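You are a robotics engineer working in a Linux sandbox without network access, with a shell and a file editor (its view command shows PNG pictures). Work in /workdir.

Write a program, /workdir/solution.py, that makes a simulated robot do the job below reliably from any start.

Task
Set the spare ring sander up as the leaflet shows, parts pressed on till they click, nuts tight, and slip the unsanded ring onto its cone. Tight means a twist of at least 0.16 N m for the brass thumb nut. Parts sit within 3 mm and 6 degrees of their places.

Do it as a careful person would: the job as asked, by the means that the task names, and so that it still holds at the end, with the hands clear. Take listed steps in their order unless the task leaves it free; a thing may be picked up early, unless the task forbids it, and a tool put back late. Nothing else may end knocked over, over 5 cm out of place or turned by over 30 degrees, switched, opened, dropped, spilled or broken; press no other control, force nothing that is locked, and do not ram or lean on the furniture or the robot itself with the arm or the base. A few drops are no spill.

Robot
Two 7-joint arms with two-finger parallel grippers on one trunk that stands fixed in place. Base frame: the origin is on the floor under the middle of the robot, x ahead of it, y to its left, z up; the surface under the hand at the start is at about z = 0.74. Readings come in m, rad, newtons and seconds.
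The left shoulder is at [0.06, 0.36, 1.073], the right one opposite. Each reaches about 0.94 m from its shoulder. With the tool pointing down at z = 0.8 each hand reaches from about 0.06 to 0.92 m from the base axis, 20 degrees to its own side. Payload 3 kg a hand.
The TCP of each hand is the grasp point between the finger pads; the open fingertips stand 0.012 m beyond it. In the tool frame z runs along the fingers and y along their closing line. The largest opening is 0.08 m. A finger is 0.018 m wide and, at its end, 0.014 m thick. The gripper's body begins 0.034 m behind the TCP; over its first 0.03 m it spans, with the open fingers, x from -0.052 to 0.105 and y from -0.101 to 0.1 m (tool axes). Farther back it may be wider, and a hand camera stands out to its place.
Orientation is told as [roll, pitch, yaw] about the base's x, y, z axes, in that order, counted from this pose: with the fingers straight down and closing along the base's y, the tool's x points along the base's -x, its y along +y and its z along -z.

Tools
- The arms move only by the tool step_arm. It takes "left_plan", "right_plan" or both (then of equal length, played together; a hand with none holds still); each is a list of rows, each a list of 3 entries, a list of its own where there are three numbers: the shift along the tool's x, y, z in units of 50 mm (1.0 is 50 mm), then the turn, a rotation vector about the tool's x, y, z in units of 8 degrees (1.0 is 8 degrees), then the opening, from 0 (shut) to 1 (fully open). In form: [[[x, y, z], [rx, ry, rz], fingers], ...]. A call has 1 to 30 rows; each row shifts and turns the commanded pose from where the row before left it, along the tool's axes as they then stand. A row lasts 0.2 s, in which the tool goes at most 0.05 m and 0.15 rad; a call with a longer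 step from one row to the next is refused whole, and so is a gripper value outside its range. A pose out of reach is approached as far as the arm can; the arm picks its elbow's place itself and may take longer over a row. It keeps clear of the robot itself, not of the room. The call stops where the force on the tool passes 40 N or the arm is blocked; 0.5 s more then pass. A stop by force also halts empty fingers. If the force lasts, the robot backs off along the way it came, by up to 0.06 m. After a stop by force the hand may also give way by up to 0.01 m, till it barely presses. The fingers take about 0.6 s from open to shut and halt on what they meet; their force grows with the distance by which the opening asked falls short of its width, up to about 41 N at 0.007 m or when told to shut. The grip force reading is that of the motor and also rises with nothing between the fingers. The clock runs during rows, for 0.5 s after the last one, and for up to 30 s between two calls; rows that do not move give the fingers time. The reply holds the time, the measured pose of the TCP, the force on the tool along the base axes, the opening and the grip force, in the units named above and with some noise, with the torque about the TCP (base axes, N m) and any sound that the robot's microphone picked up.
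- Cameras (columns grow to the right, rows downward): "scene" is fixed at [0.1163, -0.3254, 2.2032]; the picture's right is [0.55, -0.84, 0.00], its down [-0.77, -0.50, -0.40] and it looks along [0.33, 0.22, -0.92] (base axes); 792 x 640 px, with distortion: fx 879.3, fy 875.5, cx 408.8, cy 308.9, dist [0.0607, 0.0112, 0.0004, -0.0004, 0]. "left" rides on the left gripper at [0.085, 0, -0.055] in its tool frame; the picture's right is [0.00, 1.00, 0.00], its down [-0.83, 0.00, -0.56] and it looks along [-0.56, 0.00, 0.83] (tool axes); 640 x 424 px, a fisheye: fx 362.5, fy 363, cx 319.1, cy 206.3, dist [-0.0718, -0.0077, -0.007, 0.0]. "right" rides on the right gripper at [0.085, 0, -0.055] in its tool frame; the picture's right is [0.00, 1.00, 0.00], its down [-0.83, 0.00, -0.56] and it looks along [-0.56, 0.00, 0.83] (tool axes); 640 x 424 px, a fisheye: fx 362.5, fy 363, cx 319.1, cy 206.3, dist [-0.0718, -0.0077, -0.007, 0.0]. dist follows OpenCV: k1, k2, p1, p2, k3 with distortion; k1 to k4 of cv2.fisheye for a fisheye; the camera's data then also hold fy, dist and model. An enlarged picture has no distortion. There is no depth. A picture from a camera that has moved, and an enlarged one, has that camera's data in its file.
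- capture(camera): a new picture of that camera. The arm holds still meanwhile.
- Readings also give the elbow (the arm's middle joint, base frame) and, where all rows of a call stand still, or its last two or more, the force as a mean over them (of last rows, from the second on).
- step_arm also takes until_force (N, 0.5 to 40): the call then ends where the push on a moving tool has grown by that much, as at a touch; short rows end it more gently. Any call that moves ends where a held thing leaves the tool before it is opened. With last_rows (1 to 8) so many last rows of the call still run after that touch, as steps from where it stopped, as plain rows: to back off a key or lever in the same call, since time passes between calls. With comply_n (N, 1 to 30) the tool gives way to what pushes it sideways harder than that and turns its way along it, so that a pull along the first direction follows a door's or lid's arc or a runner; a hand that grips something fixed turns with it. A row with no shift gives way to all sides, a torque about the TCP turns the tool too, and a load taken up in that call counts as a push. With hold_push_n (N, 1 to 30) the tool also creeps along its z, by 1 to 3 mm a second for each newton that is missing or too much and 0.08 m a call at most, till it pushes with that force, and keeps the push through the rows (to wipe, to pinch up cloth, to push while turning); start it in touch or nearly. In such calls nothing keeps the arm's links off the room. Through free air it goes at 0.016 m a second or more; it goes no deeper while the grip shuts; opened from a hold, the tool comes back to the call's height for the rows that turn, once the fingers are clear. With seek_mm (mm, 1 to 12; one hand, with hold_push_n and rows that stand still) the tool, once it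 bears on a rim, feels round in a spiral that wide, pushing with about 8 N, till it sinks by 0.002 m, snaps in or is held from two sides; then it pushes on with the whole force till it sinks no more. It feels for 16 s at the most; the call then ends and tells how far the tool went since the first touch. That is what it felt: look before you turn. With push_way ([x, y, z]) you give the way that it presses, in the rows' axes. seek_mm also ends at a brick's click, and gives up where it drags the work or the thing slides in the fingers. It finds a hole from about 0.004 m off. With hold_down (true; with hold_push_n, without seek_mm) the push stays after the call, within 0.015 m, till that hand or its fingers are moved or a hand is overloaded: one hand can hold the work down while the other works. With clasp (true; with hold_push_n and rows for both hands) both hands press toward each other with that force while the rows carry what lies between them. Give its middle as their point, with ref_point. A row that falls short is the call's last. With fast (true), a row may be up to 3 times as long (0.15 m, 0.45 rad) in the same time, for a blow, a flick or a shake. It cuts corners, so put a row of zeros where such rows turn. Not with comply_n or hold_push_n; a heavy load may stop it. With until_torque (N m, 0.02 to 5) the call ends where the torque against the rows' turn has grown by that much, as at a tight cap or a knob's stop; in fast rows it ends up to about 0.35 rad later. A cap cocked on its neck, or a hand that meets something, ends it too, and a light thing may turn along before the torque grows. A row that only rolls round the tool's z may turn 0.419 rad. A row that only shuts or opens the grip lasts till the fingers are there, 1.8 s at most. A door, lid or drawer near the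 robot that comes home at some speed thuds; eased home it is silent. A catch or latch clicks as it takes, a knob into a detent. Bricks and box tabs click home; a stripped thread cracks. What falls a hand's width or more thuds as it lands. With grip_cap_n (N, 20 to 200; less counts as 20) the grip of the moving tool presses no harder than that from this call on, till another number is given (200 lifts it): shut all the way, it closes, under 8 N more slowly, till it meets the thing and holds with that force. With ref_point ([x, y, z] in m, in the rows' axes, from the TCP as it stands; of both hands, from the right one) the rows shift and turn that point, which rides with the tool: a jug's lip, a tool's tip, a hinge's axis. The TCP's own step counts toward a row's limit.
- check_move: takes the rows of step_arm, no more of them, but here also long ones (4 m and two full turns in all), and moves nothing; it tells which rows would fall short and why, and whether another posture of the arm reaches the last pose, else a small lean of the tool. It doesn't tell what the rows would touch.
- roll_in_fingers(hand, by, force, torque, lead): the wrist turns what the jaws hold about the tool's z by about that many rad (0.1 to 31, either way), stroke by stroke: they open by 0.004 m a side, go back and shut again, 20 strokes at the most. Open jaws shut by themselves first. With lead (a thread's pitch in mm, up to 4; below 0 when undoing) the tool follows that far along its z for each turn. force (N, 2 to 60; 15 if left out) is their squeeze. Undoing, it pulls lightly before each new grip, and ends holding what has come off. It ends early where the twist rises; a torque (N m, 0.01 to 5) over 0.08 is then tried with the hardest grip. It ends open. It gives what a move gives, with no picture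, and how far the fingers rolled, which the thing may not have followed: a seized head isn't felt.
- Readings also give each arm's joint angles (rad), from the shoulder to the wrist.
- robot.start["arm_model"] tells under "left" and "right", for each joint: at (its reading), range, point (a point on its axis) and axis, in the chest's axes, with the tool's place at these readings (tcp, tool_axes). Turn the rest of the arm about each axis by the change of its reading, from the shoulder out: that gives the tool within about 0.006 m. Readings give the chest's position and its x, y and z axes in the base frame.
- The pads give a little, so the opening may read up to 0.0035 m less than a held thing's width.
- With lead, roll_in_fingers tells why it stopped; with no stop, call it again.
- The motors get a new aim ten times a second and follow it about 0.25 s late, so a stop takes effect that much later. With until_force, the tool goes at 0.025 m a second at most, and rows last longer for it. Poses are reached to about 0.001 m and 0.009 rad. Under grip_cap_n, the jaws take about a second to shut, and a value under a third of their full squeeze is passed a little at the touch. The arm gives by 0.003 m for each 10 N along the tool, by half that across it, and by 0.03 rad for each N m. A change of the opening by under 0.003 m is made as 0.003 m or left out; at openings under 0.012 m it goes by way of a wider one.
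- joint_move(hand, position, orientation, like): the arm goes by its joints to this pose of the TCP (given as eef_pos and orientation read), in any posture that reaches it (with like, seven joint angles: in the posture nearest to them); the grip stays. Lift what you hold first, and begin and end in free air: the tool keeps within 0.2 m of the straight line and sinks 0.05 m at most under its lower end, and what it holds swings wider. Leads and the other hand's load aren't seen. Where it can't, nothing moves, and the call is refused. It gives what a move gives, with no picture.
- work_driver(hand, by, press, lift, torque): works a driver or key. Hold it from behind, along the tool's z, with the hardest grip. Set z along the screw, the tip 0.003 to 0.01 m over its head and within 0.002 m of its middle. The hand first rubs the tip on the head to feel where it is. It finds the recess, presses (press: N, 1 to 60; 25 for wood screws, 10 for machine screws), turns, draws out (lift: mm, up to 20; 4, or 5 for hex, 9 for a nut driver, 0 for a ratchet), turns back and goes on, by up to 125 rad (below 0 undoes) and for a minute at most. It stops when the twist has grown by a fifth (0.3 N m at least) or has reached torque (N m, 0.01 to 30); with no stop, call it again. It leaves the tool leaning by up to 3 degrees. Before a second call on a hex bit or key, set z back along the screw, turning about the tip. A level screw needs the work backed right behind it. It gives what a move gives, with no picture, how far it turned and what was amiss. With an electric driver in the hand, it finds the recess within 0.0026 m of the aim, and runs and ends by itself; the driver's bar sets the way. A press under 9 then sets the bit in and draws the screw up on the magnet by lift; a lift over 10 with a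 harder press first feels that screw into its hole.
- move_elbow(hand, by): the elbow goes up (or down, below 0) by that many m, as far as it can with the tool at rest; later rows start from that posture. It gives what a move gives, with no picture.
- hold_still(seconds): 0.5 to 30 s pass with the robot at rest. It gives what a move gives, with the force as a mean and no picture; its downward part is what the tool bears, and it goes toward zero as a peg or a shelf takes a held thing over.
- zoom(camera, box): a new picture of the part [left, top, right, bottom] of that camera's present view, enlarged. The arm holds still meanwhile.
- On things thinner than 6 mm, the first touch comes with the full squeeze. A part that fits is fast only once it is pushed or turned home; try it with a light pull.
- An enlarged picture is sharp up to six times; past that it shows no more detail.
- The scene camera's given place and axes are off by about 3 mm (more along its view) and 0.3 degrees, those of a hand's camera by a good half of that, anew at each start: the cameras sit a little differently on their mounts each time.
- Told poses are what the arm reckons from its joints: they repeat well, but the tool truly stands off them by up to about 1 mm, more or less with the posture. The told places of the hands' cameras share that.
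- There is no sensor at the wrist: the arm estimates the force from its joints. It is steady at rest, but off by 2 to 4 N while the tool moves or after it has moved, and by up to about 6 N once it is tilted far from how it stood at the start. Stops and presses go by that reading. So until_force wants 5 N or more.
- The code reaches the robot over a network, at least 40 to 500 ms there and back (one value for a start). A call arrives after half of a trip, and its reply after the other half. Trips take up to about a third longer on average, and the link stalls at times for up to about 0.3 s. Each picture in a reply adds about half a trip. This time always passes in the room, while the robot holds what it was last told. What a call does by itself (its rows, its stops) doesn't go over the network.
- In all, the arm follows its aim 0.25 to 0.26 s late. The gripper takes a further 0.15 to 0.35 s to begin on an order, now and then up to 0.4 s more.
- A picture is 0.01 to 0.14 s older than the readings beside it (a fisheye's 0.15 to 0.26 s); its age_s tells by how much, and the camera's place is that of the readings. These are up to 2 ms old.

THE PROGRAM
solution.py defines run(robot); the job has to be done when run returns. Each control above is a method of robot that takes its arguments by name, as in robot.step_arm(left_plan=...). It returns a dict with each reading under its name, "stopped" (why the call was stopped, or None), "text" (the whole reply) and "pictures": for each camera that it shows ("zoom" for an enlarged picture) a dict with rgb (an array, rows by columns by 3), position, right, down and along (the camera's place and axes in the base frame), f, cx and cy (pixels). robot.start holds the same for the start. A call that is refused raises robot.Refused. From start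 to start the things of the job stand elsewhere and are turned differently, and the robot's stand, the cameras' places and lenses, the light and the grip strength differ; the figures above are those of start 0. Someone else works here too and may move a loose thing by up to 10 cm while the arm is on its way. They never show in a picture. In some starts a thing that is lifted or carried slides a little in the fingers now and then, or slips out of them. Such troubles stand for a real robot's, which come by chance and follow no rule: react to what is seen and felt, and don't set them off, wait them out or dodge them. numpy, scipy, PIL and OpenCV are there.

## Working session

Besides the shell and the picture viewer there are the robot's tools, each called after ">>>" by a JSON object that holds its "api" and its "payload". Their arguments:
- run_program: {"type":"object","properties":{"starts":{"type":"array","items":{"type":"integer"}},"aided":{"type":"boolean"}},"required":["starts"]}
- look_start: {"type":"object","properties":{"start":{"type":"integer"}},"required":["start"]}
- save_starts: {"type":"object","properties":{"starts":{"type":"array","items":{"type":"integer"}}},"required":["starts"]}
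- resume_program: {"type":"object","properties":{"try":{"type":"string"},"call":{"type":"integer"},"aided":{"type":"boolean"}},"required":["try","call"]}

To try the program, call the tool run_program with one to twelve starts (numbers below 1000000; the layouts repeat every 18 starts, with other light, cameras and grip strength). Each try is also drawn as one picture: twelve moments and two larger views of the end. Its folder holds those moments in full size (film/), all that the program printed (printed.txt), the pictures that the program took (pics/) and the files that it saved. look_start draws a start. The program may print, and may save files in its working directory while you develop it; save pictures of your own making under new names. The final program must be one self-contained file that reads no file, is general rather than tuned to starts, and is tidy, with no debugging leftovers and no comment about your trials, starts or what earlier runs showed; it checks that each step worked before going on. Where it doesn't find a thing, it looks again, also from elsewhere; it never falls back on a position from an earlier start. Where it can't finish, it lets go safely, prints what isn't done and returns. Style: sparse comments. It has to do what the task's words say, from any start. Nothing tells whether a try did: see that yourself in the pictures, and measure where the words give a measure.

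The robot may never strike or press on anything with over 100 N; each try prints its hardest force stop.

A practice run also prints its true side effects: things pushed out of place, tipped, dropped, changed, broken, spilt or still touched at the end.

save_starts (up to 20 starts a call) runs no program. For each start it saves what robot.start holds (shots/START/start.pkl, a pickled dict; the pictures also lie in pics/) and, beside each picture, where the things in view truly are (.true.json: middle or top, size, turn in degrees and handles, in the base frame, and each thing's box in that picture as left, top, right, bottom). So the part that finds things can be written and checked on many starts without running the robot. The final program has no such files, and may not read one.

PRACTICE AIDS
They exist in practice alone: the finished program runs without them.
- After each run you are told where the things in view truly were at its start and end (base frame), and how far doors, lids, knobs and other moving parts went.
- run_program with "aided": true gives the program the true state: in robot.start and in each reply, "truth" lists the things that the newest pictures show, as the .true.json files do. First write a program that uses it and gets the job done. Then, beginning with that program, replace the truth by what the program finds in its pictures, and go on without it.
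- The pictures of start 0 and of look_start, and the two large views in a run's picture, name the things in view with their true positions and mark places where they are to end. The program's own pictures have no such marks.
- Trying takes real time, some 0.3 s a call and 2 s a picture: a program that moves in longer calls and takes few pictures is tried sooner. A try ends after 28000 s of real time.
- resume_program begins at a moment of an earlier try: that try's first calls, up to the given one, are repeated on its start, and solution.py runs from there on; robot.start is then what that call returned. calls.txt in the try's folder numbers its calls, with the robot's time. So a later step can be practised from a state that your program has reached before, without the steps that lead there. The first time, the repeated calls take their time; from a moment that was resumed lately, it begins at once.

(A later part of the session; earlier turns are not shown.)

>>> {"api": "run_program", "payload": {"starts": [2,8,9,10,11,14,15,20,28,0,4,13], "aided": true}}

```text
start 2: the program ran to its end; ended at 1088 s after 420 calls; force stops 0; side effects: none; picture: runs/015_start2/film.png
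truly, at the start (base frame, m): blue dust pan middle [0.77, -0.367, 0.758], turned 77.0 degrees; unsanded ring middle [0.612, -0.28, 0.759], turned 90.0 degrees; steel flange middle [0.612, 0.22, 0.765], turned -90.0 degrees; emery drum middle [0.612, 0.405, 0.774], turned -90.0 degrees; hard felt wheel middle [0.612, 0.28, 0.772], turned -90.0 degrees; steel flange middle [0.612, 0.345, 0.765], turned -90.0 degrees; capacitor cover middle [0.457, 0.301, 0.761], turned 73.0 degrees; steel taper middle [0.612, 0.023, 0.76], turned -118.0 degrees; sandpaper cone middle [0.612, -0.13, 0.761], turned 90.0 degrees; brass clamp ring middle [0.612, -0.225, 0.762], turned -180.0 degrees; black locking collar middle [0.612, 0.155, 0.761], turned 0.0 degrees; brass thumb nut middle [0.722, 0.213, 0.748], turned -177.0 degrees; brass thumb nut middle [0.648, 0.494, 0.748], turned 1.0 degrees
truly, at the end (base frame, m): blue dust pan middle [0.788, -0.094, 0.758], turned 90.0 degrees; unsanded ring middle [0.811, -0.346, 0.751], turned 122.0 degrees; steel flange middle [0.828, 0.308, 0.757], turned 0.0 degrees; emery drum middle [0.788, 0.258, 0.75], turned -82.0 degrees; hard felt wheel middle [0.719, 0.295, 0.764], turned 0.0 degrees; steel flange middle [0.777, 0.331, 0.757], turned -170.0 degrees; capacitor cover middle [0.457, 0.301, 0.761], turned 73.0 degrees; steel taper middle [0.611, 0.023, 0.76], turned -180.0 degrees; sandpaper cone middle [0.846, -0.251, 0.75], turned 127.0 degrees; brass clamp ring middle [0.785, -0.172, 0.754], turned -173.0 degrees; black locking collar middle [0.787, 0.31, 0.747], turned 94.0 degrees; black capacitor middle [0.511, 0.151, 0.753], turned -43.0 degrees; brass thumb nut middle [0.677, 0.115, 0.748], turned 16.0 degrees; brass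 thumb nut middle [0.777, 0.212, 0.75], turned -25.0 degrees

start 8: the program ran to its end; ended at 545 s after 243 calls; force stops 0; side effects: none; picture: runs/015_start8/film.png
truly, at the start (base frame, m): blue dust pan middle [0.744, -0.419, 0.758], turned 24.0 degrees; unsanded ring middle [0.612, -0.33, 0.759], turned 90.0 degrees; steel flange middle [0.612, 0.17, 0.765], turned -90.0 degrees; emery drum middle [0.612, 0.355, 0.774], turned -90.0 degrees; hard felt wheel middle [0.612, 0.23, 0.772], turned -90.0 degrees; steel flange middle [0.612, 0.295, 0.765], turned -90.0 degrees; capacitor cover middle [0.812, 0.277, 0.761], turned 141.0 degrees; steel taper middle [0.612, -0.027, 0.76], turned -118.0 degrees; sandpaper cone middle [0.612, -0.18, 0.761], turned 90.0 degrees; brass clamp ring middle [0.612, -0.275, 0.762], turned -180.0 degrees; black locking collar middle [0.612, 0.105, 0.761], turned 0.0 degrees; black capacitor middle [0.866, 0.172, 0.753], turned 148.0 degrees; brass thumb nut middle [0.827, 0.389, 0.748], turned 10.0 degrees; brass thumb nut middle [0.501, 0.282, 0.748], turned 45.0 degrees
truly, at the end (base frame, m):

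start 9: the program ran to its end; ended at 558 s after 288 calls; force stops 0; side effects: none; picture: runs/015_start9/film.png
truly, at the start (base frame, m): blue dust pan middle [0.654, -0.452, 0.758], turned -165.0 degrees; unsanded ring middle [0.562, -0.33, 0.759], turned 90.0 degrees; steel flange middle [0.562, 0.17, 0.765], turned -90.0 degrees; emery drum middle [0.562, 0.355, 0.774], turned -90.0 degrees; hard felt wheel middle [0.562, 0.23, 0.772], turned -90.0 degrees; steel flange middle [0.562, 0.295, 0.765], turned -90.0 degrees; capacitor cover middle [0.797, 0.465, 0.761], turned -71.0 degrees; steel taper middle [0.562, -0.027, 0.76], turned -118.0 degrees; sandpaper cone middle [0.562, -0.18, 0.761], turned 90.0 degrees; brass clamp ring middle [0.562, -0.275, 0.762], turned -180.0 degrees; black locking collar middle [0.562, 0.105, 0.761], turned 0.0 degrees; black capacitor middle [0.632, 0.499, 0.753], turned -162.0 degrees; brass thumb nut middle [0.389, 0.194, 0.748], turned -108.0 degrees; brass thumb nut middle [0.819, 0.128, 0.748], turned -143.0 degrees; leaflet middle [0.9, -0.324, 0.873], turned -91.0 degrees
truly, at the end (base frame, m): blue dust pan middle [0.654, -0.452, 0.758], turned -165.0 degrees; unsanded ring middle [0.562, -0.33, 0.759], turned 0.0 degrees; steel flange middle [0.978, 0.216, 0.745], turned -32.0 degrees; emery drum middle [1.006, 0.268, 0.767], turned 30.0 degrees; hard felt wheel middle [0.563, 0.23, 0.772], turned -180.0 degrees; steel flange middle [0.662, 0.293, 0.745], turned 104.0 degrees; capacitor cover middle [0.797, 0.465, 0.761], turned -71.0 degrees; steel taper middle [0.737, -0.116, 0.828], turned 179.0 degrees; sandpaper cone middle [0.736, -0.256, 0.75], turned 91.0 degrees; brass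 clamp ring middle [0.782, -0.179, 0.744], turned -38.0 degrees; black locking collar middle [0.708, 0.123, 0.751], turned -74.0 degrees; black capacitor middle [0.634, 0.498, 0.753], turned -167.0 degrees; brass thumb nut middle [0.389, 0.195, 0.748], turned -108.0 degrees; brass thumb nut middle [0.808, 0.17, 0.748], turned -105.0 degrees; large plain band middle [0.552, 0.624, 0.745], turned -50.0 degrees

start 10: the program ran to its end; ended at 753 s after 324 calls; force stops 0; side effects: none; picture: runs/015_start10/film.png
truly, at the start (base frame, m): blue dust pan middle [0.598, -0.497, 0.758], turned 173.0 degrees; unsanded ring middle [0.612, -0.38, 0.759], turned 90.0 degrees; steel flange middle [0.612, 0.12, 0.765], turned -90.0 degrees; emery drum middle [0.612, 0.305, 0.774], turned -90.0 degrees; hard felt wheel middle [0.612, 0.18, 0.772], turned -90.0 degrees; steel flange middle [0.612, 0.245, 0.765], turned -90.0 degrees; capacitor cover middle [0.795, 0.392, 0.761], turned -139.0 degrees; steel taper middle [0.612, -0.077, 0.76], turned -118.0 degrees; sandpaper cone middle [0.612, -0.23, 0.761], turned 90.0 degrees; brass clamp ring middle [0.612, -0.325, 0.762], turned -180.0 degrees; black locking collar middle [0.612, 0.055, 0.761], turned 0.0 degrees; black capacitor middle [0.873, 0.072, 0.753], turned 166.0 degrees; brass thumb nut middle [0.815, 0.169, 0.748], turned -164.0 degrees; brass thumb nut middle [0.736, -0.096, 0.748], turned 0.0 degrees
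truly, at the end (base frame, m): blue dust pan middle [0.789, -0.195, 0.758], turned -90.0 degrees; unsanded ring middle [0.814, -0.329, 0.751], turned 175.0 degrees; steel flange middle [0.693, 0.119, 0.745], turned -86.0 degrees; emery drum middle [0.612, 0.305, 0.775], turned 180.0 degrees; hard felt wheel middle [0.611, 0.18, 0.772], turned 180.0 degrees; steel flange middle [0.695, 0.179, 0.745], turned -106.0 degrees; capacitor cover middle [0.797, 0.392, 0.761], turned -148.0 degrees; steel taper middle [0.787, -0.166, 0.828], turned 0.0 degrees; sandpaper cone middle [0.832, -0.344, 0.75], turned -34.0 degrees; brass clamp ring middle [0.824, -0.204, 0.748], turned -131.0 degrees; black locking collar middle [0.158, 0.036, 0.059], turned -102.0 degrees; black capacitor middle [0.744, 0.148, 0.753], turned 65.0 degrees; brass thumb nut middle [0.792, 0.192, 0.748], turned -166.0 degrees; brass thumb nut middle [0.693, 0.067, 0.748], turned -102.0 degrees

start 11: the program ran to its end; ended at 554 s after 263 calls; force stops 1, the hardest at 40 N; side effects: none; picture: runs/015_start11/film.png
truly, at the start (base frame, m): blue dust pan middle [0.661, -0.421, 0.758], turned 71.0 degrees; unsanded ring middle [0.612, -0.28, 0.759], turned 90.0 degrees; steel flange middle [0.612, 0.22, 0.765], turned -90.0 degrees; emery drum middle [0.612, 0.405, 0.774], turned -90.0 degrees; hard felt wheel middle [0.612, 0.28, 0.772], turned -90.0 degrees; steel flange middle [0.612, 0.345, 0.765], turned -90.0 degrees; capacitor cover middle [0.849, 0.43, 0.761], turned 175.0 degrees; steel taper middle [0.612, 0.023, 0.76], turned -118.0 degrees; sandpaper cone middle [0.612, -0.13, 0.761], turned 90.0 degrees; brass clamp ring middle [0.612, -0.225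, 0.762], turned -180.0 degrees; black locking collar middle [0.612, 0.155, 0.761], turned 0.0 degrees; black capacitor middle [0.812, 0.232, 0.753], turned -109.0 degrees; brass thumb nut middle [0.461, 0.263, 0.748], turned -90.0 degrees; brass thumb nut middle [0.731, 0.321, 0.748], turned 125.0 degrees
truly, at the end (base frame, m): blue dust pan middle [0.787, -0.096, 0.758], turned -90.0 degrees; unsanded ring middle [0.812, -0.173, 0.751], turned 0.0 degrees; steel flange middle [0.786, 0.299, 0.757], turned 0.0 degrees; emery drum middle [0.612, 0.405, 0.775], turned 180.0 degrees; hard felt wheel middle [0.612, 0.28, 0.772], turned -180.0 degrees; steel flange middle [0.612, 0.372, 0.753], turned 90.0 degrees; capacitor cover middle [1.037, 0.365, 0.761], turned 121.0 degrees; steel taper middle [0.798, -0.111, 0.768], turned -162.0 degrees; sandpaper cone middle [0.687, -0.163, 0.749], turned 90.0 degrees; brass clamp ring middle [0.611, -0.225, 0.762], turned 180.0 degrees; black locking collar middle [0.779, 0.253, 0.747], turned 27.0 degrees; black capacitor middle [0.691, 0.247, 0.753], turned -159.0 degrees; brass thumb nut middle [0.461, 0.263, 0.748], turned -90.0 degrees; brass thumb nut middle [0.661, 0.05, 0.752], turned -93.0 degrees

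start 14: the program ran to its end; ended at 640 s after 286 calls; force stops 0; side effects: none; picture: runs/015_start14/film.png
truly, at the start (base frame, m): blue dust pan middle [0.659, -0.504, 0.758], turned 65.0 degrees; unsanded ring middle [0.562, -0.38, 0.759], turned 90.0 degrees; steel flange middle [0.562, 0.12, 0.765], turned -90.0 degrees; emery drum middle [0.562, 0.305, 0.774], turned -90.0 degrees; hard felt wheel middle [0.562, 0.18, 0.772], turned -90.0 degrees; steel flange middle [0.562, 0.245, 0.765], turned -90.0 degrees; capacitor cover middle [0.905, 0.148, 0.761], turned 108.0 degrees; steel taper middle [0.562, -0.077, 0.76], turned -118.0 degrees; sandpaper cone middle [0.562, -0.23, 0.761], turned 90.0 degrees; brass clamp ring middle [0.562, -0.325, 0.762], turned -180.0 degrees; black locking collar middle [0.562, 0.055, 0.761], turned 0.0 degrees; black capacitor middle [0.751, 0.342, 0.753], turned -118.0 degrees; brass thumb nut middle [0.781, 0.214, 0.748], turned -68.0 degrees; brass thumb nut middle [0.381, 0.192, 0.748], turned 71.0 degrees; leaflet middle [0.918, -0.376, 0.873], turned -97.0 degrees
truly, at the end (base frame, m):

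start 15: the program ran to its end; ended at 579 s after 285 calls; force stops 1, the hardest at 40 N; side effects: none; picture: runs/015_start15/film.png
truly, at the start (base frame, m): blue dust pan middle [0.734, -0.508, 0.758], turned -80.0 degrees; unsanded ring middle [0.562, -0.38, 0.759], turned 90.0 degrees; steel flange middle [0.562, 0.12, 0.765], turned -90.0 degrees; emery drum middle [0.562, 0.305, 0.774], turned -90.0 degrees; hard felt wheel middle [0.562, 0.18, 0.772], turned -90.0 degrees; steel flange middle [0.562, 0.245, 0.765], turned -90.0 degrees; capacitor cover middle [0.754, 0.335, 0.761], turned -68.0 degrees; steel taper middle [0.562, -0.077, 0.76], turned -118.0 degrees; sandpaper cone middle [0.562, -0.23, 0.761], turned 90.0 degrees; brass clamp ring middle [0.562, -0.325, 0.762], turned -180.0 degrees; black locking collar middle [0.562, 0.055, 0.761], turned 0.0 degrees; black capacitor middle [0.508, 0.436, 0.753], turned -15.0 degrees; brass thumb nut middle [0.787, 0.201, 0.748], turned -81.0 degrees; brass thumb nut middle [0.843, 0.118, 0.748], turned 133.0 degrees
truly, at the end (base frame, m): blue dust pan middle [0.739, -0.195, 0.758], turned -90.0 degrees; unsanded ring middle [0.768, -0.181, 0.75], turned -155.0 degrees; steel flange middle [0.704, 0.179, 0.757], turned -1.0 degrees; emery drum middle [0.697, 0.221, 0.765], turned -29.0 degrees; hard felt wheel middle [0.561, 0.18, 0.772], turned 0.0 degrees; steel flange middle [0.667, 0.223, 0.757], turned -1.0 degrees; capacitor cover middle [0.751, 0.333, 0.761], turned -61.0 degrees; steel taper middle [0.736, -0.168, 0.826], turned 140.0 degrees; sandpaper cone middle [0.639, -0.295, 0.75], turned -153.0 degrees; brass clamp ring middle [0.836, -0.299, 0.754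], turned 4.0 degrees; black locking collar middle [0.562, 0.055, 0.761], turned 180.0 degrees; black capacitor middle [0.512, 0.368, 0.76], turned 4.0 degrees; brass thumb nut middle [0.84, 0.21, 0.752], turned -81.0 degrees; brass thumb nut middle [0.737, 0.037, 0.958], turned 133.0 degrees; large plain band middle [0.552, 0.574, 0.745], turned -50.0 degrees; medium plain band middle [0.554, 0.643, 0.745], turned -46.0 degrees

start 20: the program ran to its end; ended at 777 s after 319 calls; force stops 0; side effects: none; picture: runs/015_start20/film.png
truly, at the start (base frame, m): blue dust pan middle [0.769, -0.367, 0.758], turned 77.0 degrees; unsanded ring middle [0.612, -0.28, 0.759], turned 90.0 degrees; steel flange middle [0.612, 0.22, 0.765], turned -90.0 degrees; emery drum middle [0.612, 0.405, 0.774], turned -90.0 degrees; hard felt wheel middle [0.612, 0.28, 0.772], turned -90.0 degrees; steel flange middle [0.612, 0.345, 0.765], turned -90.0 degrees; capacitor cover middle [0.458, 0.301, 0.761], turned 73.0 degrees; steel taper middle [0.612, 0.023, 0.76], turned -118.0 degrees; sandpaper cone middle [0.612, -0.13, 0.761], turned 90.0 degrees; brass clamp ring middle [0.612, -0.225, 0.762], turned -180.0 degrees; black locking collar middle [0.612, 0.155, 0.761], turned 0.0 degrees; brass thumb nut middle [0.722, 0.212, 0.748], turned -177.0 degrees; brass thumb nut middle [0.648, 0.493, 0.748], turned 1.0 degrees
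truly, at the end (base frame, m): blue dust pan middle [0.748, -0.31, 0.758], turned 77.0 degrees; unsanded ring middle [0.81, -0.177, 0.751], turned 46.0 degrees; steel flange middle [0.611, 0.22, 0.765], turned 180.0 degrees; emery drum middle [0.787, 0.36, 0.767], turned 90.0 degrees; hard felt wheel middle [0.68, 0.357, 0.747], turned -104.0 degrees; steel flange middle [0.807, 0.3, 0.757], turned 0.0 degrees; capacitor cover middle [0.458, 0.301, 0.761], turned 73.0 degrees; steel taper middle [0.544, 0.075, 0.751], turned -34.0 degrees; sandpaper cone middle [0.613, -0.13, 0.761], turned 91.0 degrees; brass clamp ring middle [0.798, -0.194, 0.754], turned 179.0 degrees; black locking collar middle [0.932, 0.475, 0.753], turned 13.0 degrees; black capacitor middle [0.794, 0.331, 0.756], turned 3.0 degrees; brass thumb nut middle [0.666, 0.251, 0.748], turned -37.0 degrees; brass thumb nut middle [0.648, 0.493, 0.748], turned 1.0 degrees

start 28: the program ran to its end; ended at 634 s after 287 calls; force stops 0; side effects: none; picture: runs/015_start28/film.png
truly, at the start (base frame, m): blue dust pan middle [0.598, -0.497, 0.758], turned 173.0 degrees; unsanded ring middle [0.612, -0.38, 0.759], turned 90.0 degrees; steel flange middle [0.612, 0.12, 0.765], turned -90.0 degrees; emery drum middle [0.612, 0.305, 0.774], turned -90.0 degrees; hard felt wheel middle [0.612, 0.18, 0.772], turned -90.0 degrees; steel flange middle [0.612, 0.245, 0.765], turned -90.0 degrees; capacitor cover middle [0.795, 0.392, 0.761], turned -139.0 degrees; steel taper middle [0.612, -0.077, 0.76], turned -118.0 degrees; sandpaper cone middle [0.612, -0.23, 0.761], turned 90.0 degrees; brass clamp ring middle [0.612, -0.325, 0.762], turned -180.0 degrees; black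 locking collar middle [0.612, 0.055, 0.761], turned 0.0 degrees; black capacitor middle [0.873, 0.072, 0.753], turned 166.0 degrees; brass thumb nut middle [0.815, 0.169, 0.748], turned -164.0 degrees; brass thumb nut middle [0.736, -0.096, 0.748], turned 0.0 degrees
truly, at the end (base frame, m):

start 0: the program ran to its end; ended at 452 s after 221 calls; force stops 1, the hardest at 40 N; side effects: none; picture: runs/015_start0/film.png
truly, at the start (base frame, m): blue dust pan middle [0.694, -0.442, 0.758], turned -9.0 degrees; unsanded ring middle [0.562, -0.33, 0.759], turned 90.0 degrees; steel flange middle [0.562, 0.17, 0.765], turned -90.0 degrees; emery drum middle [0.562, 0.355, 0.774], turned -90.0 degrees; hard felt wheel middle [0.562, 0.23, 0.772], turned -90.0 degrees; steel flange middle [0.562, 0.295, 0.765], turned -90.0 degrees; capacitor cover middle [0.794, 0.223, 0.761], turned 61.0 degrees; steel taper middle [0.562, -0.027, 0.76], turned -118.0 degrees; sandpaper cone middle [0.562, -0.18, 0.761], turned 90.0 degrees; brass clamp ring middle [0.562, -0.275, 0.762], turned -180.0 degrees; black locking collar middle [0.562, 0.105, 0.761], turned 0.0 degrees; black capacitor middle [0.82, 0.389, 0.753], turned -22.0 degrees; brass thumb nut middle [0.723, 0.422, 0.748], turned 116.0 degrees; brass thumb nut middle [0.367, 0.169, 0.748], turned 14.0 degrees
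truly, at the end (base frame, m):

start 4: the program ran to its end; ended at 438 s after 225 calls; force stops 0; side effects: none; picture: runs/015_start4/film.png
truly, at the start (base frame, m): blue dust pan middle [0.757, -0.39, 0.758], turned -5.0 degrees; unsanded ring middle [0.612, -0.43, 0.759], turned 90.0 degrees; steel flange middle [0.612, 0.07, 0.765], turned -90.0 degrees; emery drum middle [0.612, 0.255, 0.774], turned -90.0 degrees; hard felt wheel middle [0.612, 0.13, 0.772], turned -90.0 degrees; steel flange middle [0.612, 0.195, 0.765], turned -90.0 degrees; capacitor cover middle [0.811, 0.309, 0.761], turned -33.0 degrees; steel taper middle [0.612, -0.127, 0.76], turned -118.0 degrees; sandpaper cone middle [0.612, -0.28, 0.761], turned 90.0 degrees; brass clamp ring middle [0.612, -0.375, 0.762], turned -180.0 degrees; black locking collar middle [0.612, 0.005, 0.761], turned 0.0 degrees; black capacitor middle [0.6, 0.387, 0.753], turned 138.0 degrees; brass thumb nut middle [0.907, 0.151, 0.748], turned 106.0 degrees; brass thumb nut middle [0.767, 0.174, 0.748], turned 157.0 degrees; leaflet middle [0.971, -0.413, 0.873], turned -90.0 degrees
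truly, at the end (base frame, m): blue dust pan middle [0.787, -0.246, 0.758], turned 90.0 degrees; unsanded ring middle [0.738, -0.375, 0.751], turned 0.0 degrees; steel flange middle [0.813, 0.157, 0.757], turned 0.0 degrees; emery drum middle [0.958, -0.121, 0.767], turned 119.0 degrees; hard felt wheel middle [0.392, 0.12, 0.764], turned 3.0 degrees; steel flange middle [0.611, 0.195, 0.765], turned 180.0 degrees; capacitor cover middle [0.811, 0.309, 0.761], turned -33.0 degrees; steel taper middle [0.505, -0.32, 0.748], turned -24.0 degrees; sandpaper cone middle [0.716, -0.331, 0.75], turned 44.0 degrees; brass clamp ring middle [0.867, -0.572, 0.754], turned -81.0 degrees; black locking collar middle [0.706, 0.058, 0.747], turned -59.0 degrees; black capacitor middle [0.537, 0.319, 0.753], turned 142.0 degrees; brass thumb nut middle [0.7, -0.34, 0.75], turned 61.0 degrees; brass thumb nut middle [0.767, 0.174, 0.748], turned 157.0 degrees

start 13: the program ran to its end; ended at 420 s after 204 calls; force stops 0; side effects: none; picture: runs/015_start13/film.png
truly, at the start (base frame, m): blue dust pan middle [0.727, -0.54, 0.758], turned -100.0 degrees; unsanded ring middle [0.562, -0.43, 0.759], turned 90.0 degrees; steel flange middle [0.562, 0.07, 0.765], turned -90.0 degrees; emery drum middle [0.562, 0.255, 0.774], turned -90.0 degrees; hard felt wheel middle [0.562, 0.13, 0.772], turned -90.0 degrees; steel flange middle [0.562, 0.195, 0.765], turned -90.0 degrees; capacitor cover middle [0.848, 0.163, 0.761], turned 14.0 degrees; steel taper middle [0.562, -0.127, 0.76], turned -118.0 degrees; sandpaper cone middle [0.562, -0.28, 0.761], turned 90.0 degrees; brass clamp ring middle [0.562, -0.375, 0.762], turned -180.0 degrees;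 black locking collar middle [0.562, 0.005, 0.761], turned 0.0 degrees; black capacitor middle [0.822, 0.244, 0.753], turned 38.0 degrees; brass thumb nut middle [0.841, 0.328, 0.748], turned 74.0 degrees; brass thumb nut middle [0.707, 0.076, 0.748], turned -70.0 degrees
truly, at the end (base frame, m):
```

```bash
cd /workdir; python - <<'E'
import json,glob,numpy as np
rows=[]
for f in sorted(glob.glob('runs/015_*/drops.jsonl')):
    for l in open(f):
        d=json.loads(l); m=np.array(d['motor'])[:3,3]; a=np.array(d['at'])[:3,3]-m; t=d['true']
        rows.append((d['index'],f.split('/')[1][9:],d['name'].split()[-1],d['pace'],a*1000,t and (np.array(t['centre'])-m)*1000,t and t.get('tilt')))
for i,r,n,p,a,t,ti in sorted(rows,key=lambda r:(r[0],r[3])):
    print(n[:6],r,'F' if p>.03 else 's',' '.join('%d'%x for x in a),'>',t is not None and ' '.join('%d'%x for x in t),'t',ti,'d',t is not None and int(np.linalg.norm((t-a)[:2])),end=' | ' )
E
echo; grep -H "TROUBLE\|CRASH\|NOPLAN\|STOPPED" runs/015_*/log.txt | cut -c15-150
```

```text
capaci 13 s 69 292 72 > 62 294 13 t 90 d 7 | capaci 14 s -4 348 72 > -18 364 13 t 90 d 21 | capaci 15 s -233 437 117 > -224 367 20 t 90 d 70 | capaci 28 s -61 213 114 > -36 142 16 t 180 d 74 | capaci 0 F -12 279 74 > False t None d False | capaci 10 F -52 185 73 > -43 147 12 t 90 d 38 | capaci 11 F -83 147 71 > -95 148 12 t 90 d 12 | capaci 2 F -258 66 72 > -275 51 13 t 90 d 22 | capaci 20 F 51 207 72 > 7 232 15 t 0 d 50 | capaci 8 F -274 128 120 > -250 119 16 t 180 d 25 | capaci 9 F -104 449 71 > -103 449 13 t 90 d 0 | cover 0 s 33 103 249 > False t None d False | cover 11 s 14 75 251 > 250 266 20 t 0 d 303 | cover 15 s 16 334 98 > 14 332 21 t 0 d 3 | cover 10 F 1 358 96 > 9 391 20 t 0 d 34 | nut 10 s -104 58 210 > 4 191 7 t 0 d 172 |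 nut 14 s 26 140 251 > 21 74 12 t 90 d 66 | nut 8 s 8 105 225 > False t None d False | nut 9 s 70 122 104 > 70 121 8 t 0 d 1 | nut 0 F 0 36 238 > False t None d False | nut 11 F -2 44 250 > -125 -48 11 t 90 d 154 | nut 13 F -263 -30 309 > -274 -29 10 t 44 d 10 | nut 2 F -27 108 227 > -9 112 10 t 44 d 18 | nut 20 F -87 143 177 > -120 151 7 t 180 d 34 | nut 4 F -20 226 250 > -20 223 8 t 0 d 2 | nut 0 s -321 97 188 > False t None d False | nut 15 s 50 199 196 > 103 209 12 t 90 d 53 | nut 2 F -15 -21 250 > -109 15 8 t 180 d 101 | nut 4 F 0 -36 239 > -87 -288 10 t 44 d 266 | nut 9 F -348 145 180 > -348 146 8 t 0 d 0 | flange 0 s -17 206 87 > False t None d False | flange 10 s -105 227 85 > -92 178 4 t 0 d 50 | flange 11 s -157 242 84 > -174 273 12 t 180 d 35 | flange 15 s -87 223 86 > -71 222 17 t 90 d 15 | flange 9 s -70 219 86 > -75 244 5 t 180 d 24 | flange 13 F -34 210 87 > 38 206 17 t 90 d 73 | flange 14 F -34 210 87 > 1 201 59 t 90 d 36 | flange 2 F -104 228 85 > -10 229 17 t 90 d 94 | flange 20 F 0 201 88 > 0 201 16 t 90 d 1 | flange 28 F 0 202 88 > 3 200 17 t 90 d 3 | flange 4 F -140 236 85 > -176 244 25 t 90 d 37 | flange 8 F -70 219 86 > False t None d False | drum 10 s -161 297 94 > -175 304 34 t 90 d 16 | drum 11 s -160 298 93 > -174 306 34 t 90 d 16 | drum 13 s -14 215 88 > -35 213 27 t 90 d 21 | drum 2 s 0 206 88 > 1 158 10 t 0 d 48 | drum 20 s 0 207 87 > 0 260 26 t 126 d 53 | drum 28 s -14 215 88 > -81 219 10 t 0 d 67 | drum 4 s 0 207 88 > 170 -71 27 t 90 d 326 | drum 8 s -87 256 91 > False t None d False | drum 0 F -58 239 90 > False t None d False | drum 14 F -145 288 93 > -173 304 35 t 90 d 32 | drum 15 F -87 255 91 > -39 220 25 t 42 d 59 | drum 9 F -87 256 91 > 268 219 27 t 90 d 358 | wheel 10 s -176 180 109 > -176 179 31 t 90 d 0 | wheel 13 s -174 180 127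 > -174 153 19 t 9 d 27 | wheel 2 s -86 193 127 > -67 195 24 t 90 d 19 | wheel 4 s -175 180 127 > -395 169 24 t 90 d 220 | wheel 8 s -175 180 109 > False t None d False | wheel 0 F -35 199 124 > False t None d False | wheel 11 F -174 182 127 > -174 181 31 t 90 d 0 | wheel 14 F -104 189 127 > -78 197 24 t 90 d 26 | wheel 15 F -175 179 127 > -175 179 32 t 90 d 0 | wheel 20 F -34 199 127 > -105 257 6 t 180 d 91 | wheel 28 F 0 204 127 > False t None d False | wheel 9 F -174 181 123 > -174 181 32 t 90 d 0 | flange 11 s 0 201 106 > 0 200 16 t 90 d 1 | flange 13 s -104 153 123 > -62 158 17 t 90 d 42 | flange 14 s -51 177 124 > False t None d False | flange 15 s -52 177 124 > -32 178 17 t 90 d 19 | flange 28 s -35 185 123 > False t None d False | flange 4 s 0 201 123 > 25 206 17 t 90 d 26 | flange 9 s -157 130 124 > 240 167 5 t 180 d 399 | flange 0 F -140 137 124 > False t None d False | flange 10 F -105 153 123 > -94 118 4 t 0 d 36 | flange 2 F 0 202 123 > 41 208 17 t 90 d 41 | flange 20 F -174 121 123 > -175 120 24 t 90 d 1 | flange 8 F 0 202 123 > False t None d False | collar 0 s 0 204 121 > False t None d False | collar 10 s -176 55 121 > -629 35 -681 t 90 d 453 | collar 14 s -31 187 121 > False t None d False | collar 15 s -175 53 111 > -174 54 21 t 90 d 0 | collar 20 s 0 203 121 > 145 375 12 t 90 d 224 | collar 28 s -176 56 91 > False t None d False | collar 4 s -87 129 121 > -81 107 7 t 0 d 22 | collar 9 s -16 195 121 > -29 74 11 t 22 d 122 | collar 11 F -33 185 121 > -7 154 6 t 0 d 40 | collar 13 F -175 55 121 > -174 54 21 t 90 d 1 | collar 2 F 0 203 121 > 0 210 7 t 180 d 6 | collar 8 F 0 204 88 > False t None d False | taper 13 s -178 -127 120 > -87 -153 8 t 95 d 94 | taper 28 s -96 -161 120 > False t None d False | taper 4 s -201 -92 100 > -282 -270 8 t 95 d 195 | taper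 11 F 0 -202 120 > 11 -209 27 t 78 d 13 | taper 2 F -198 -95 100 > -175 -76 20 t 90 d 30 | taper 20 F -280 -9 181 > -242 -24 10 t 90 d 40 | cone 0 s -140 -244 121 > False t None d False | cone 14 s -139 -245 121 > False t None d False | cone 15 s -70 -273 121 > -80 -286 10 t 97 d 16 | cone 4 s -70 -274 85 > -70 -280 9 t 97 d 5 | cone 8 s -173 -231 121 > False t None d False | cone 10 F 0 -302 88 > -4 -308 28 t 118 d 7 | cone 11 F -105 -258 83 > -99 -261 8 t 96 d 6 | cone 2 F 0 -302 88 > 1 -310 27 t 116 d 8 | cone 20 F -139 -244 82 > -173 -229 20 t 90 d 37 | cone 28 F -34 -288 86 > False t None d False | cone 9 F 0 -302 88 > -2 -304 9 t 96 d 3 | ring 0 s -87 -293 85 > False t None d False | ring 13 s -87 -294 85 > False t None d False | ring 14 s -139 -313 83 > False t None d False | ring 2 s -17 -268 87 > -1 -271 15 t 90 d 16 | ring 4 s -139 -312 83 > 79 -522 14 t 90 d 303 | ring 10 F 0 -262 88 > 36 -204 7 t 0 d 68 | ring 15 F -69 -287 85 > 99 -299 14 t 90 d 169 | ring 20 F -105 -300 84 > 13 -293 14 t 90 d 118 | ring 28 F -34 -275 86 > False t None d False | ring 8 F -69 -287 85 > False t None d False | ring 9 F 0 -262 87 > 44 -227 4 t 180 d 56 | ring 0 s -102 -331 82 > False t None d False | ring 10 s -131 -351 81 > 26 -329 10 t 90 d 159 | ring 13 s -29 -283 86 > False t None d False | ring 14 s -87 -322 83 > False t None d False | ring 28 s -58 -302 85 > False t None d False | ring 11 F -28 -283 86 > 25 -271 10 t 90 d 55 | ring 15 F 0 -264 87 > 31 -181 10 t 180 d 88 | ring 2 F 0 -263 87 > 24 -445 11 t 90 d 183 | ring 20 F -28 -283 86 > 23 -276 10 t 90 d 52 | ring 4 F -87 -322 83 > -49 -325 11 t 90 d 37 | ring 8 F -28 -283 86 > False t None d False | ring 9 F -146 -360 80 > -175 -378 19 t 90 d 34 | 
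0/log.txt:437 STOPPED stopped in row 1 (right hand): the force on the tool passed its limit at 40 N (the readings are from after the sto
10/log.txt:473 TROUBLE thumb nut it is not where it was
11/log.txt:525 STOPPED stopped in row 1 (right hand): the force on the tool passed its limit at 40 N (the readings are from after the st
11/log.txt:526 STOPPED stopped in row 2 (right hand): the held thing left the tool; the commanded pose is now the measured one
11/log.txt:526 TROUBLE clamp ring it slipped out of the fingers
13/log.txt:375 TROUBLE sandpaper cone it is not where it was
15/log.txt:268 STOPPED stopped in row 10 (left hand): the force on the tool passed its limit at 40 N (the readings are from after the st
15/log.txt:268 TROUBLE thumb nut the left arm was stopped: stopped in row 10 (left hand): the force on the tool passed its limit at 40 N
2/log.txt:613 TROUBLE capacitor cover the hand cannot get at it
20/log.txt:435 TROUBLE dust pan it is not where it was
28/log.txt:408 STOPPED stopped in row 6 (left hand): the held thing left the tool; the commanded pose is now the measured one
28/log.txt:432 TROUBLE thumb nut the fingers met something
4/log.txt:140 TROUBLE capacitor it is not where it was
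```

View /workdir/runs/015_start0/film.png

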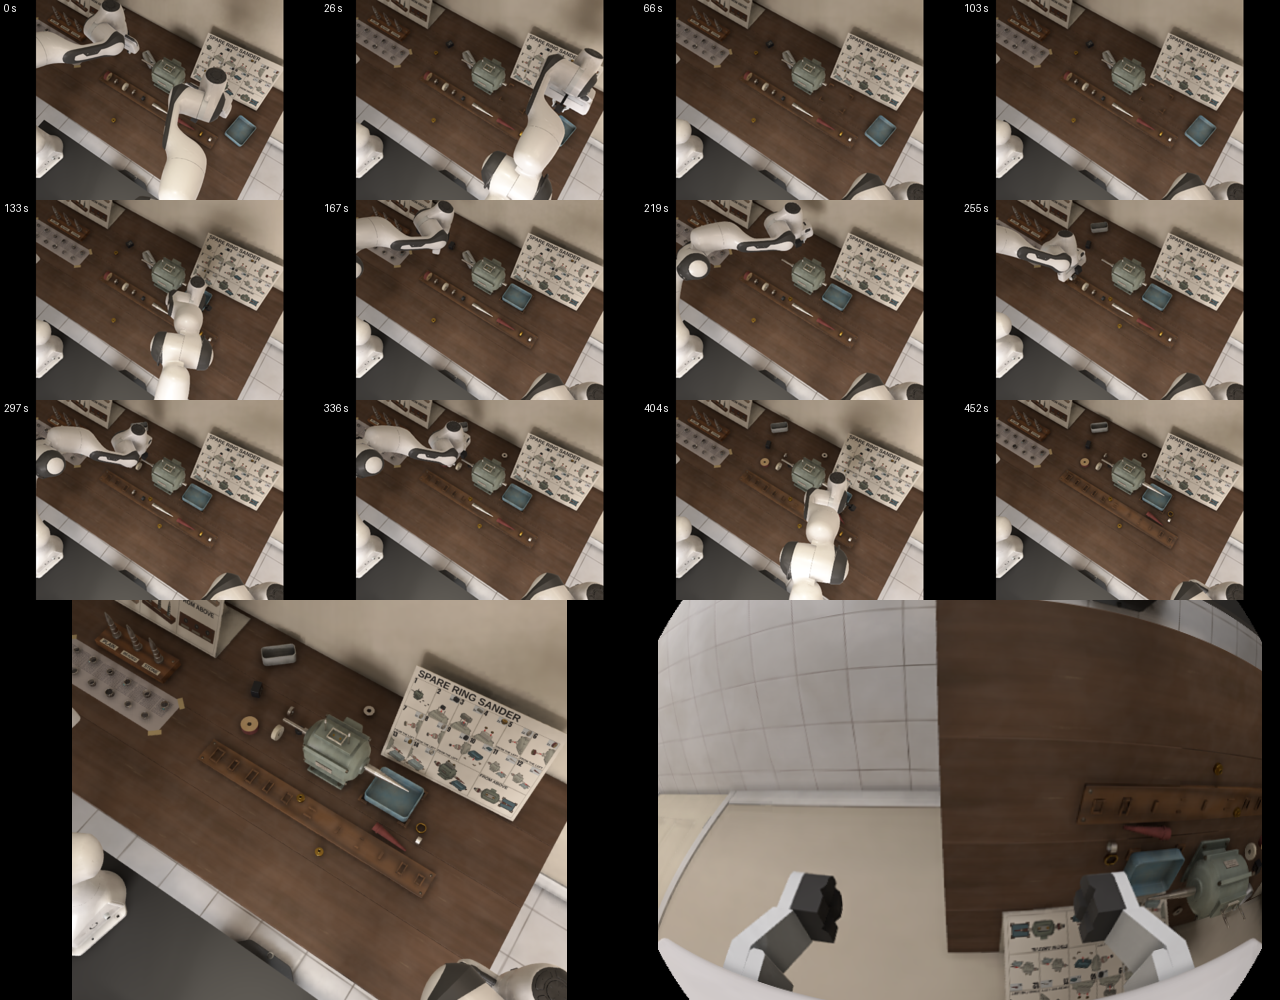

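```bash
cd /workdir; cat runs/015_start0/printed.txt | head; grep -v " off \|fit thumb" runs/015_start0/log.txt | sed 's/ moved.*true-est/ T/; s/0\.00/0/g' | cut -c1-130 | sed -n '18,60p'
```

```text
70 fit capacitor [35] share 0.47 T [3.08 -2.28 -2.59]
70 fit capacitor [35] share 0.38 T [5.35 -3.14 -6.55]
70 fit capacitor [35] share 0.38 T [5.34 -3.15 -6.55]
70 == find capacitor cover
70 spots None [[0.44 [800.4 221.2]] [0.44 [800.4 221.2]] [0.44 [875.4 563.2]]]
76 local [[0.35 [799.4 223.2]] [0.35 [799.4 223.2]] [0.35 [799.4 229.2]]]
76 fit capacitor cover [38] share 0.46 T [-1.33 1.32 -1.87]
76 fit capacitor cover [38] share 0.46 T [0.64 0.20 -1.84]
76 fit capacitor cover [38] share 0.83 T [-0.15 0.34 0.06]
76 fit capacitor cover [38] share 0.30 T [-0.79 1.09 0.44]
76 == find thumb nut
76 spots None [[0.78 [722.4 422.2]] [0.78 [722.4 422.2]] [0.77 [719.4 419.2]]]
81 local [[0.77 [724.4 421.2]] [0.77 [724.4 421.2]] [0.73 [724.4 421.2]]]
81 == find thumb nut
81 spots None [[0.64 [368.4 167.2]] [0.64 [368.4 167.2]] [0.61 [368.4 164.2]]]
88 local [[0.69 [367.4 169.2]] [0.69 [367.4 169.2]] [0.69 [367.4 169.2]]]
88 == carry dust pan right -9/-0 > 90/-0 True 0.50
110 fit BRACKETS [47 49] share 0.61 moved [-0.86 0.27 -1.09] [0 0 -0.12 0 -0.01 0] at [736.6 49.5 738.6] 0.13
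115 fit dust pan [51] share 0.94 T [0.22 -0.43 0.95]
119 approach left 0.55 side [0.29 0.27 0] of 10 F [0.90 1.00 -0.10] False
120 gripped 3.00 for 2.80
126 fit dust pan [57] share 0.93 T [-0.43 -0.26 0.87]
132 approach left 0 side [0.33 -0.37 -0] of 8 F [-1.20 1.60 -0.80] False
133 approach left 2.59 side [0.64 -0.32 0] of 10 F [-1.60 2.20 4.00] False
133 fit dust pan [61] share 0.95 T [0.55 -0.07 0.90]
133 in 1.13 clicks 0
137 == carry capacitor left -112/45 > -60/-35 False 2.56
150 fit capacitor [66] share 0.95 T [-1.19 -0.12 0.59]
154 approach left -0.13 side [0.37 -0.20 -0] of 10 F [1.10 -2.00 2.30] False
155 gripped 39.7 for 40.0
166 DROP capacitor pace 0.05 9 17 from [-12.2 279.8 74.4] to None
166 == carry capacitor cover left -119/-5 > -90/-5 True 0.05
171 fit capacitor cover [77] share 0.82 moved [-0.04 0.05 0] [0 0 -0 0.01 -0 -0] at [794.1 222.7 760.9] 151.0
175 approach left 0.39 side [-0.13 -0.17 -0] of 10 F [0.10 0.80 0] False
177 gripped 47.0 for 46.8
185 HEARD [heard: thud]
191 DROP capacitor cover pace 0.02 14 25 from [33.9 103.8 249.8] to None
191 == carry thumb nut left -150/-0 > 0/-0 True 0
199 approach left 0.09 side [-0.20 -0.14 -0.01] of 10 F [1.90 -0.20 0.50] False
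200 gripped 22.7 for 24.0
209 HEARD [heard: thud]
219 DROP thumb nut pace 0.05 25 30 from [-0.13 36.5 239.0] to None
219 == carry thumb nut left 0/15 > -150/15 True 0.21
```

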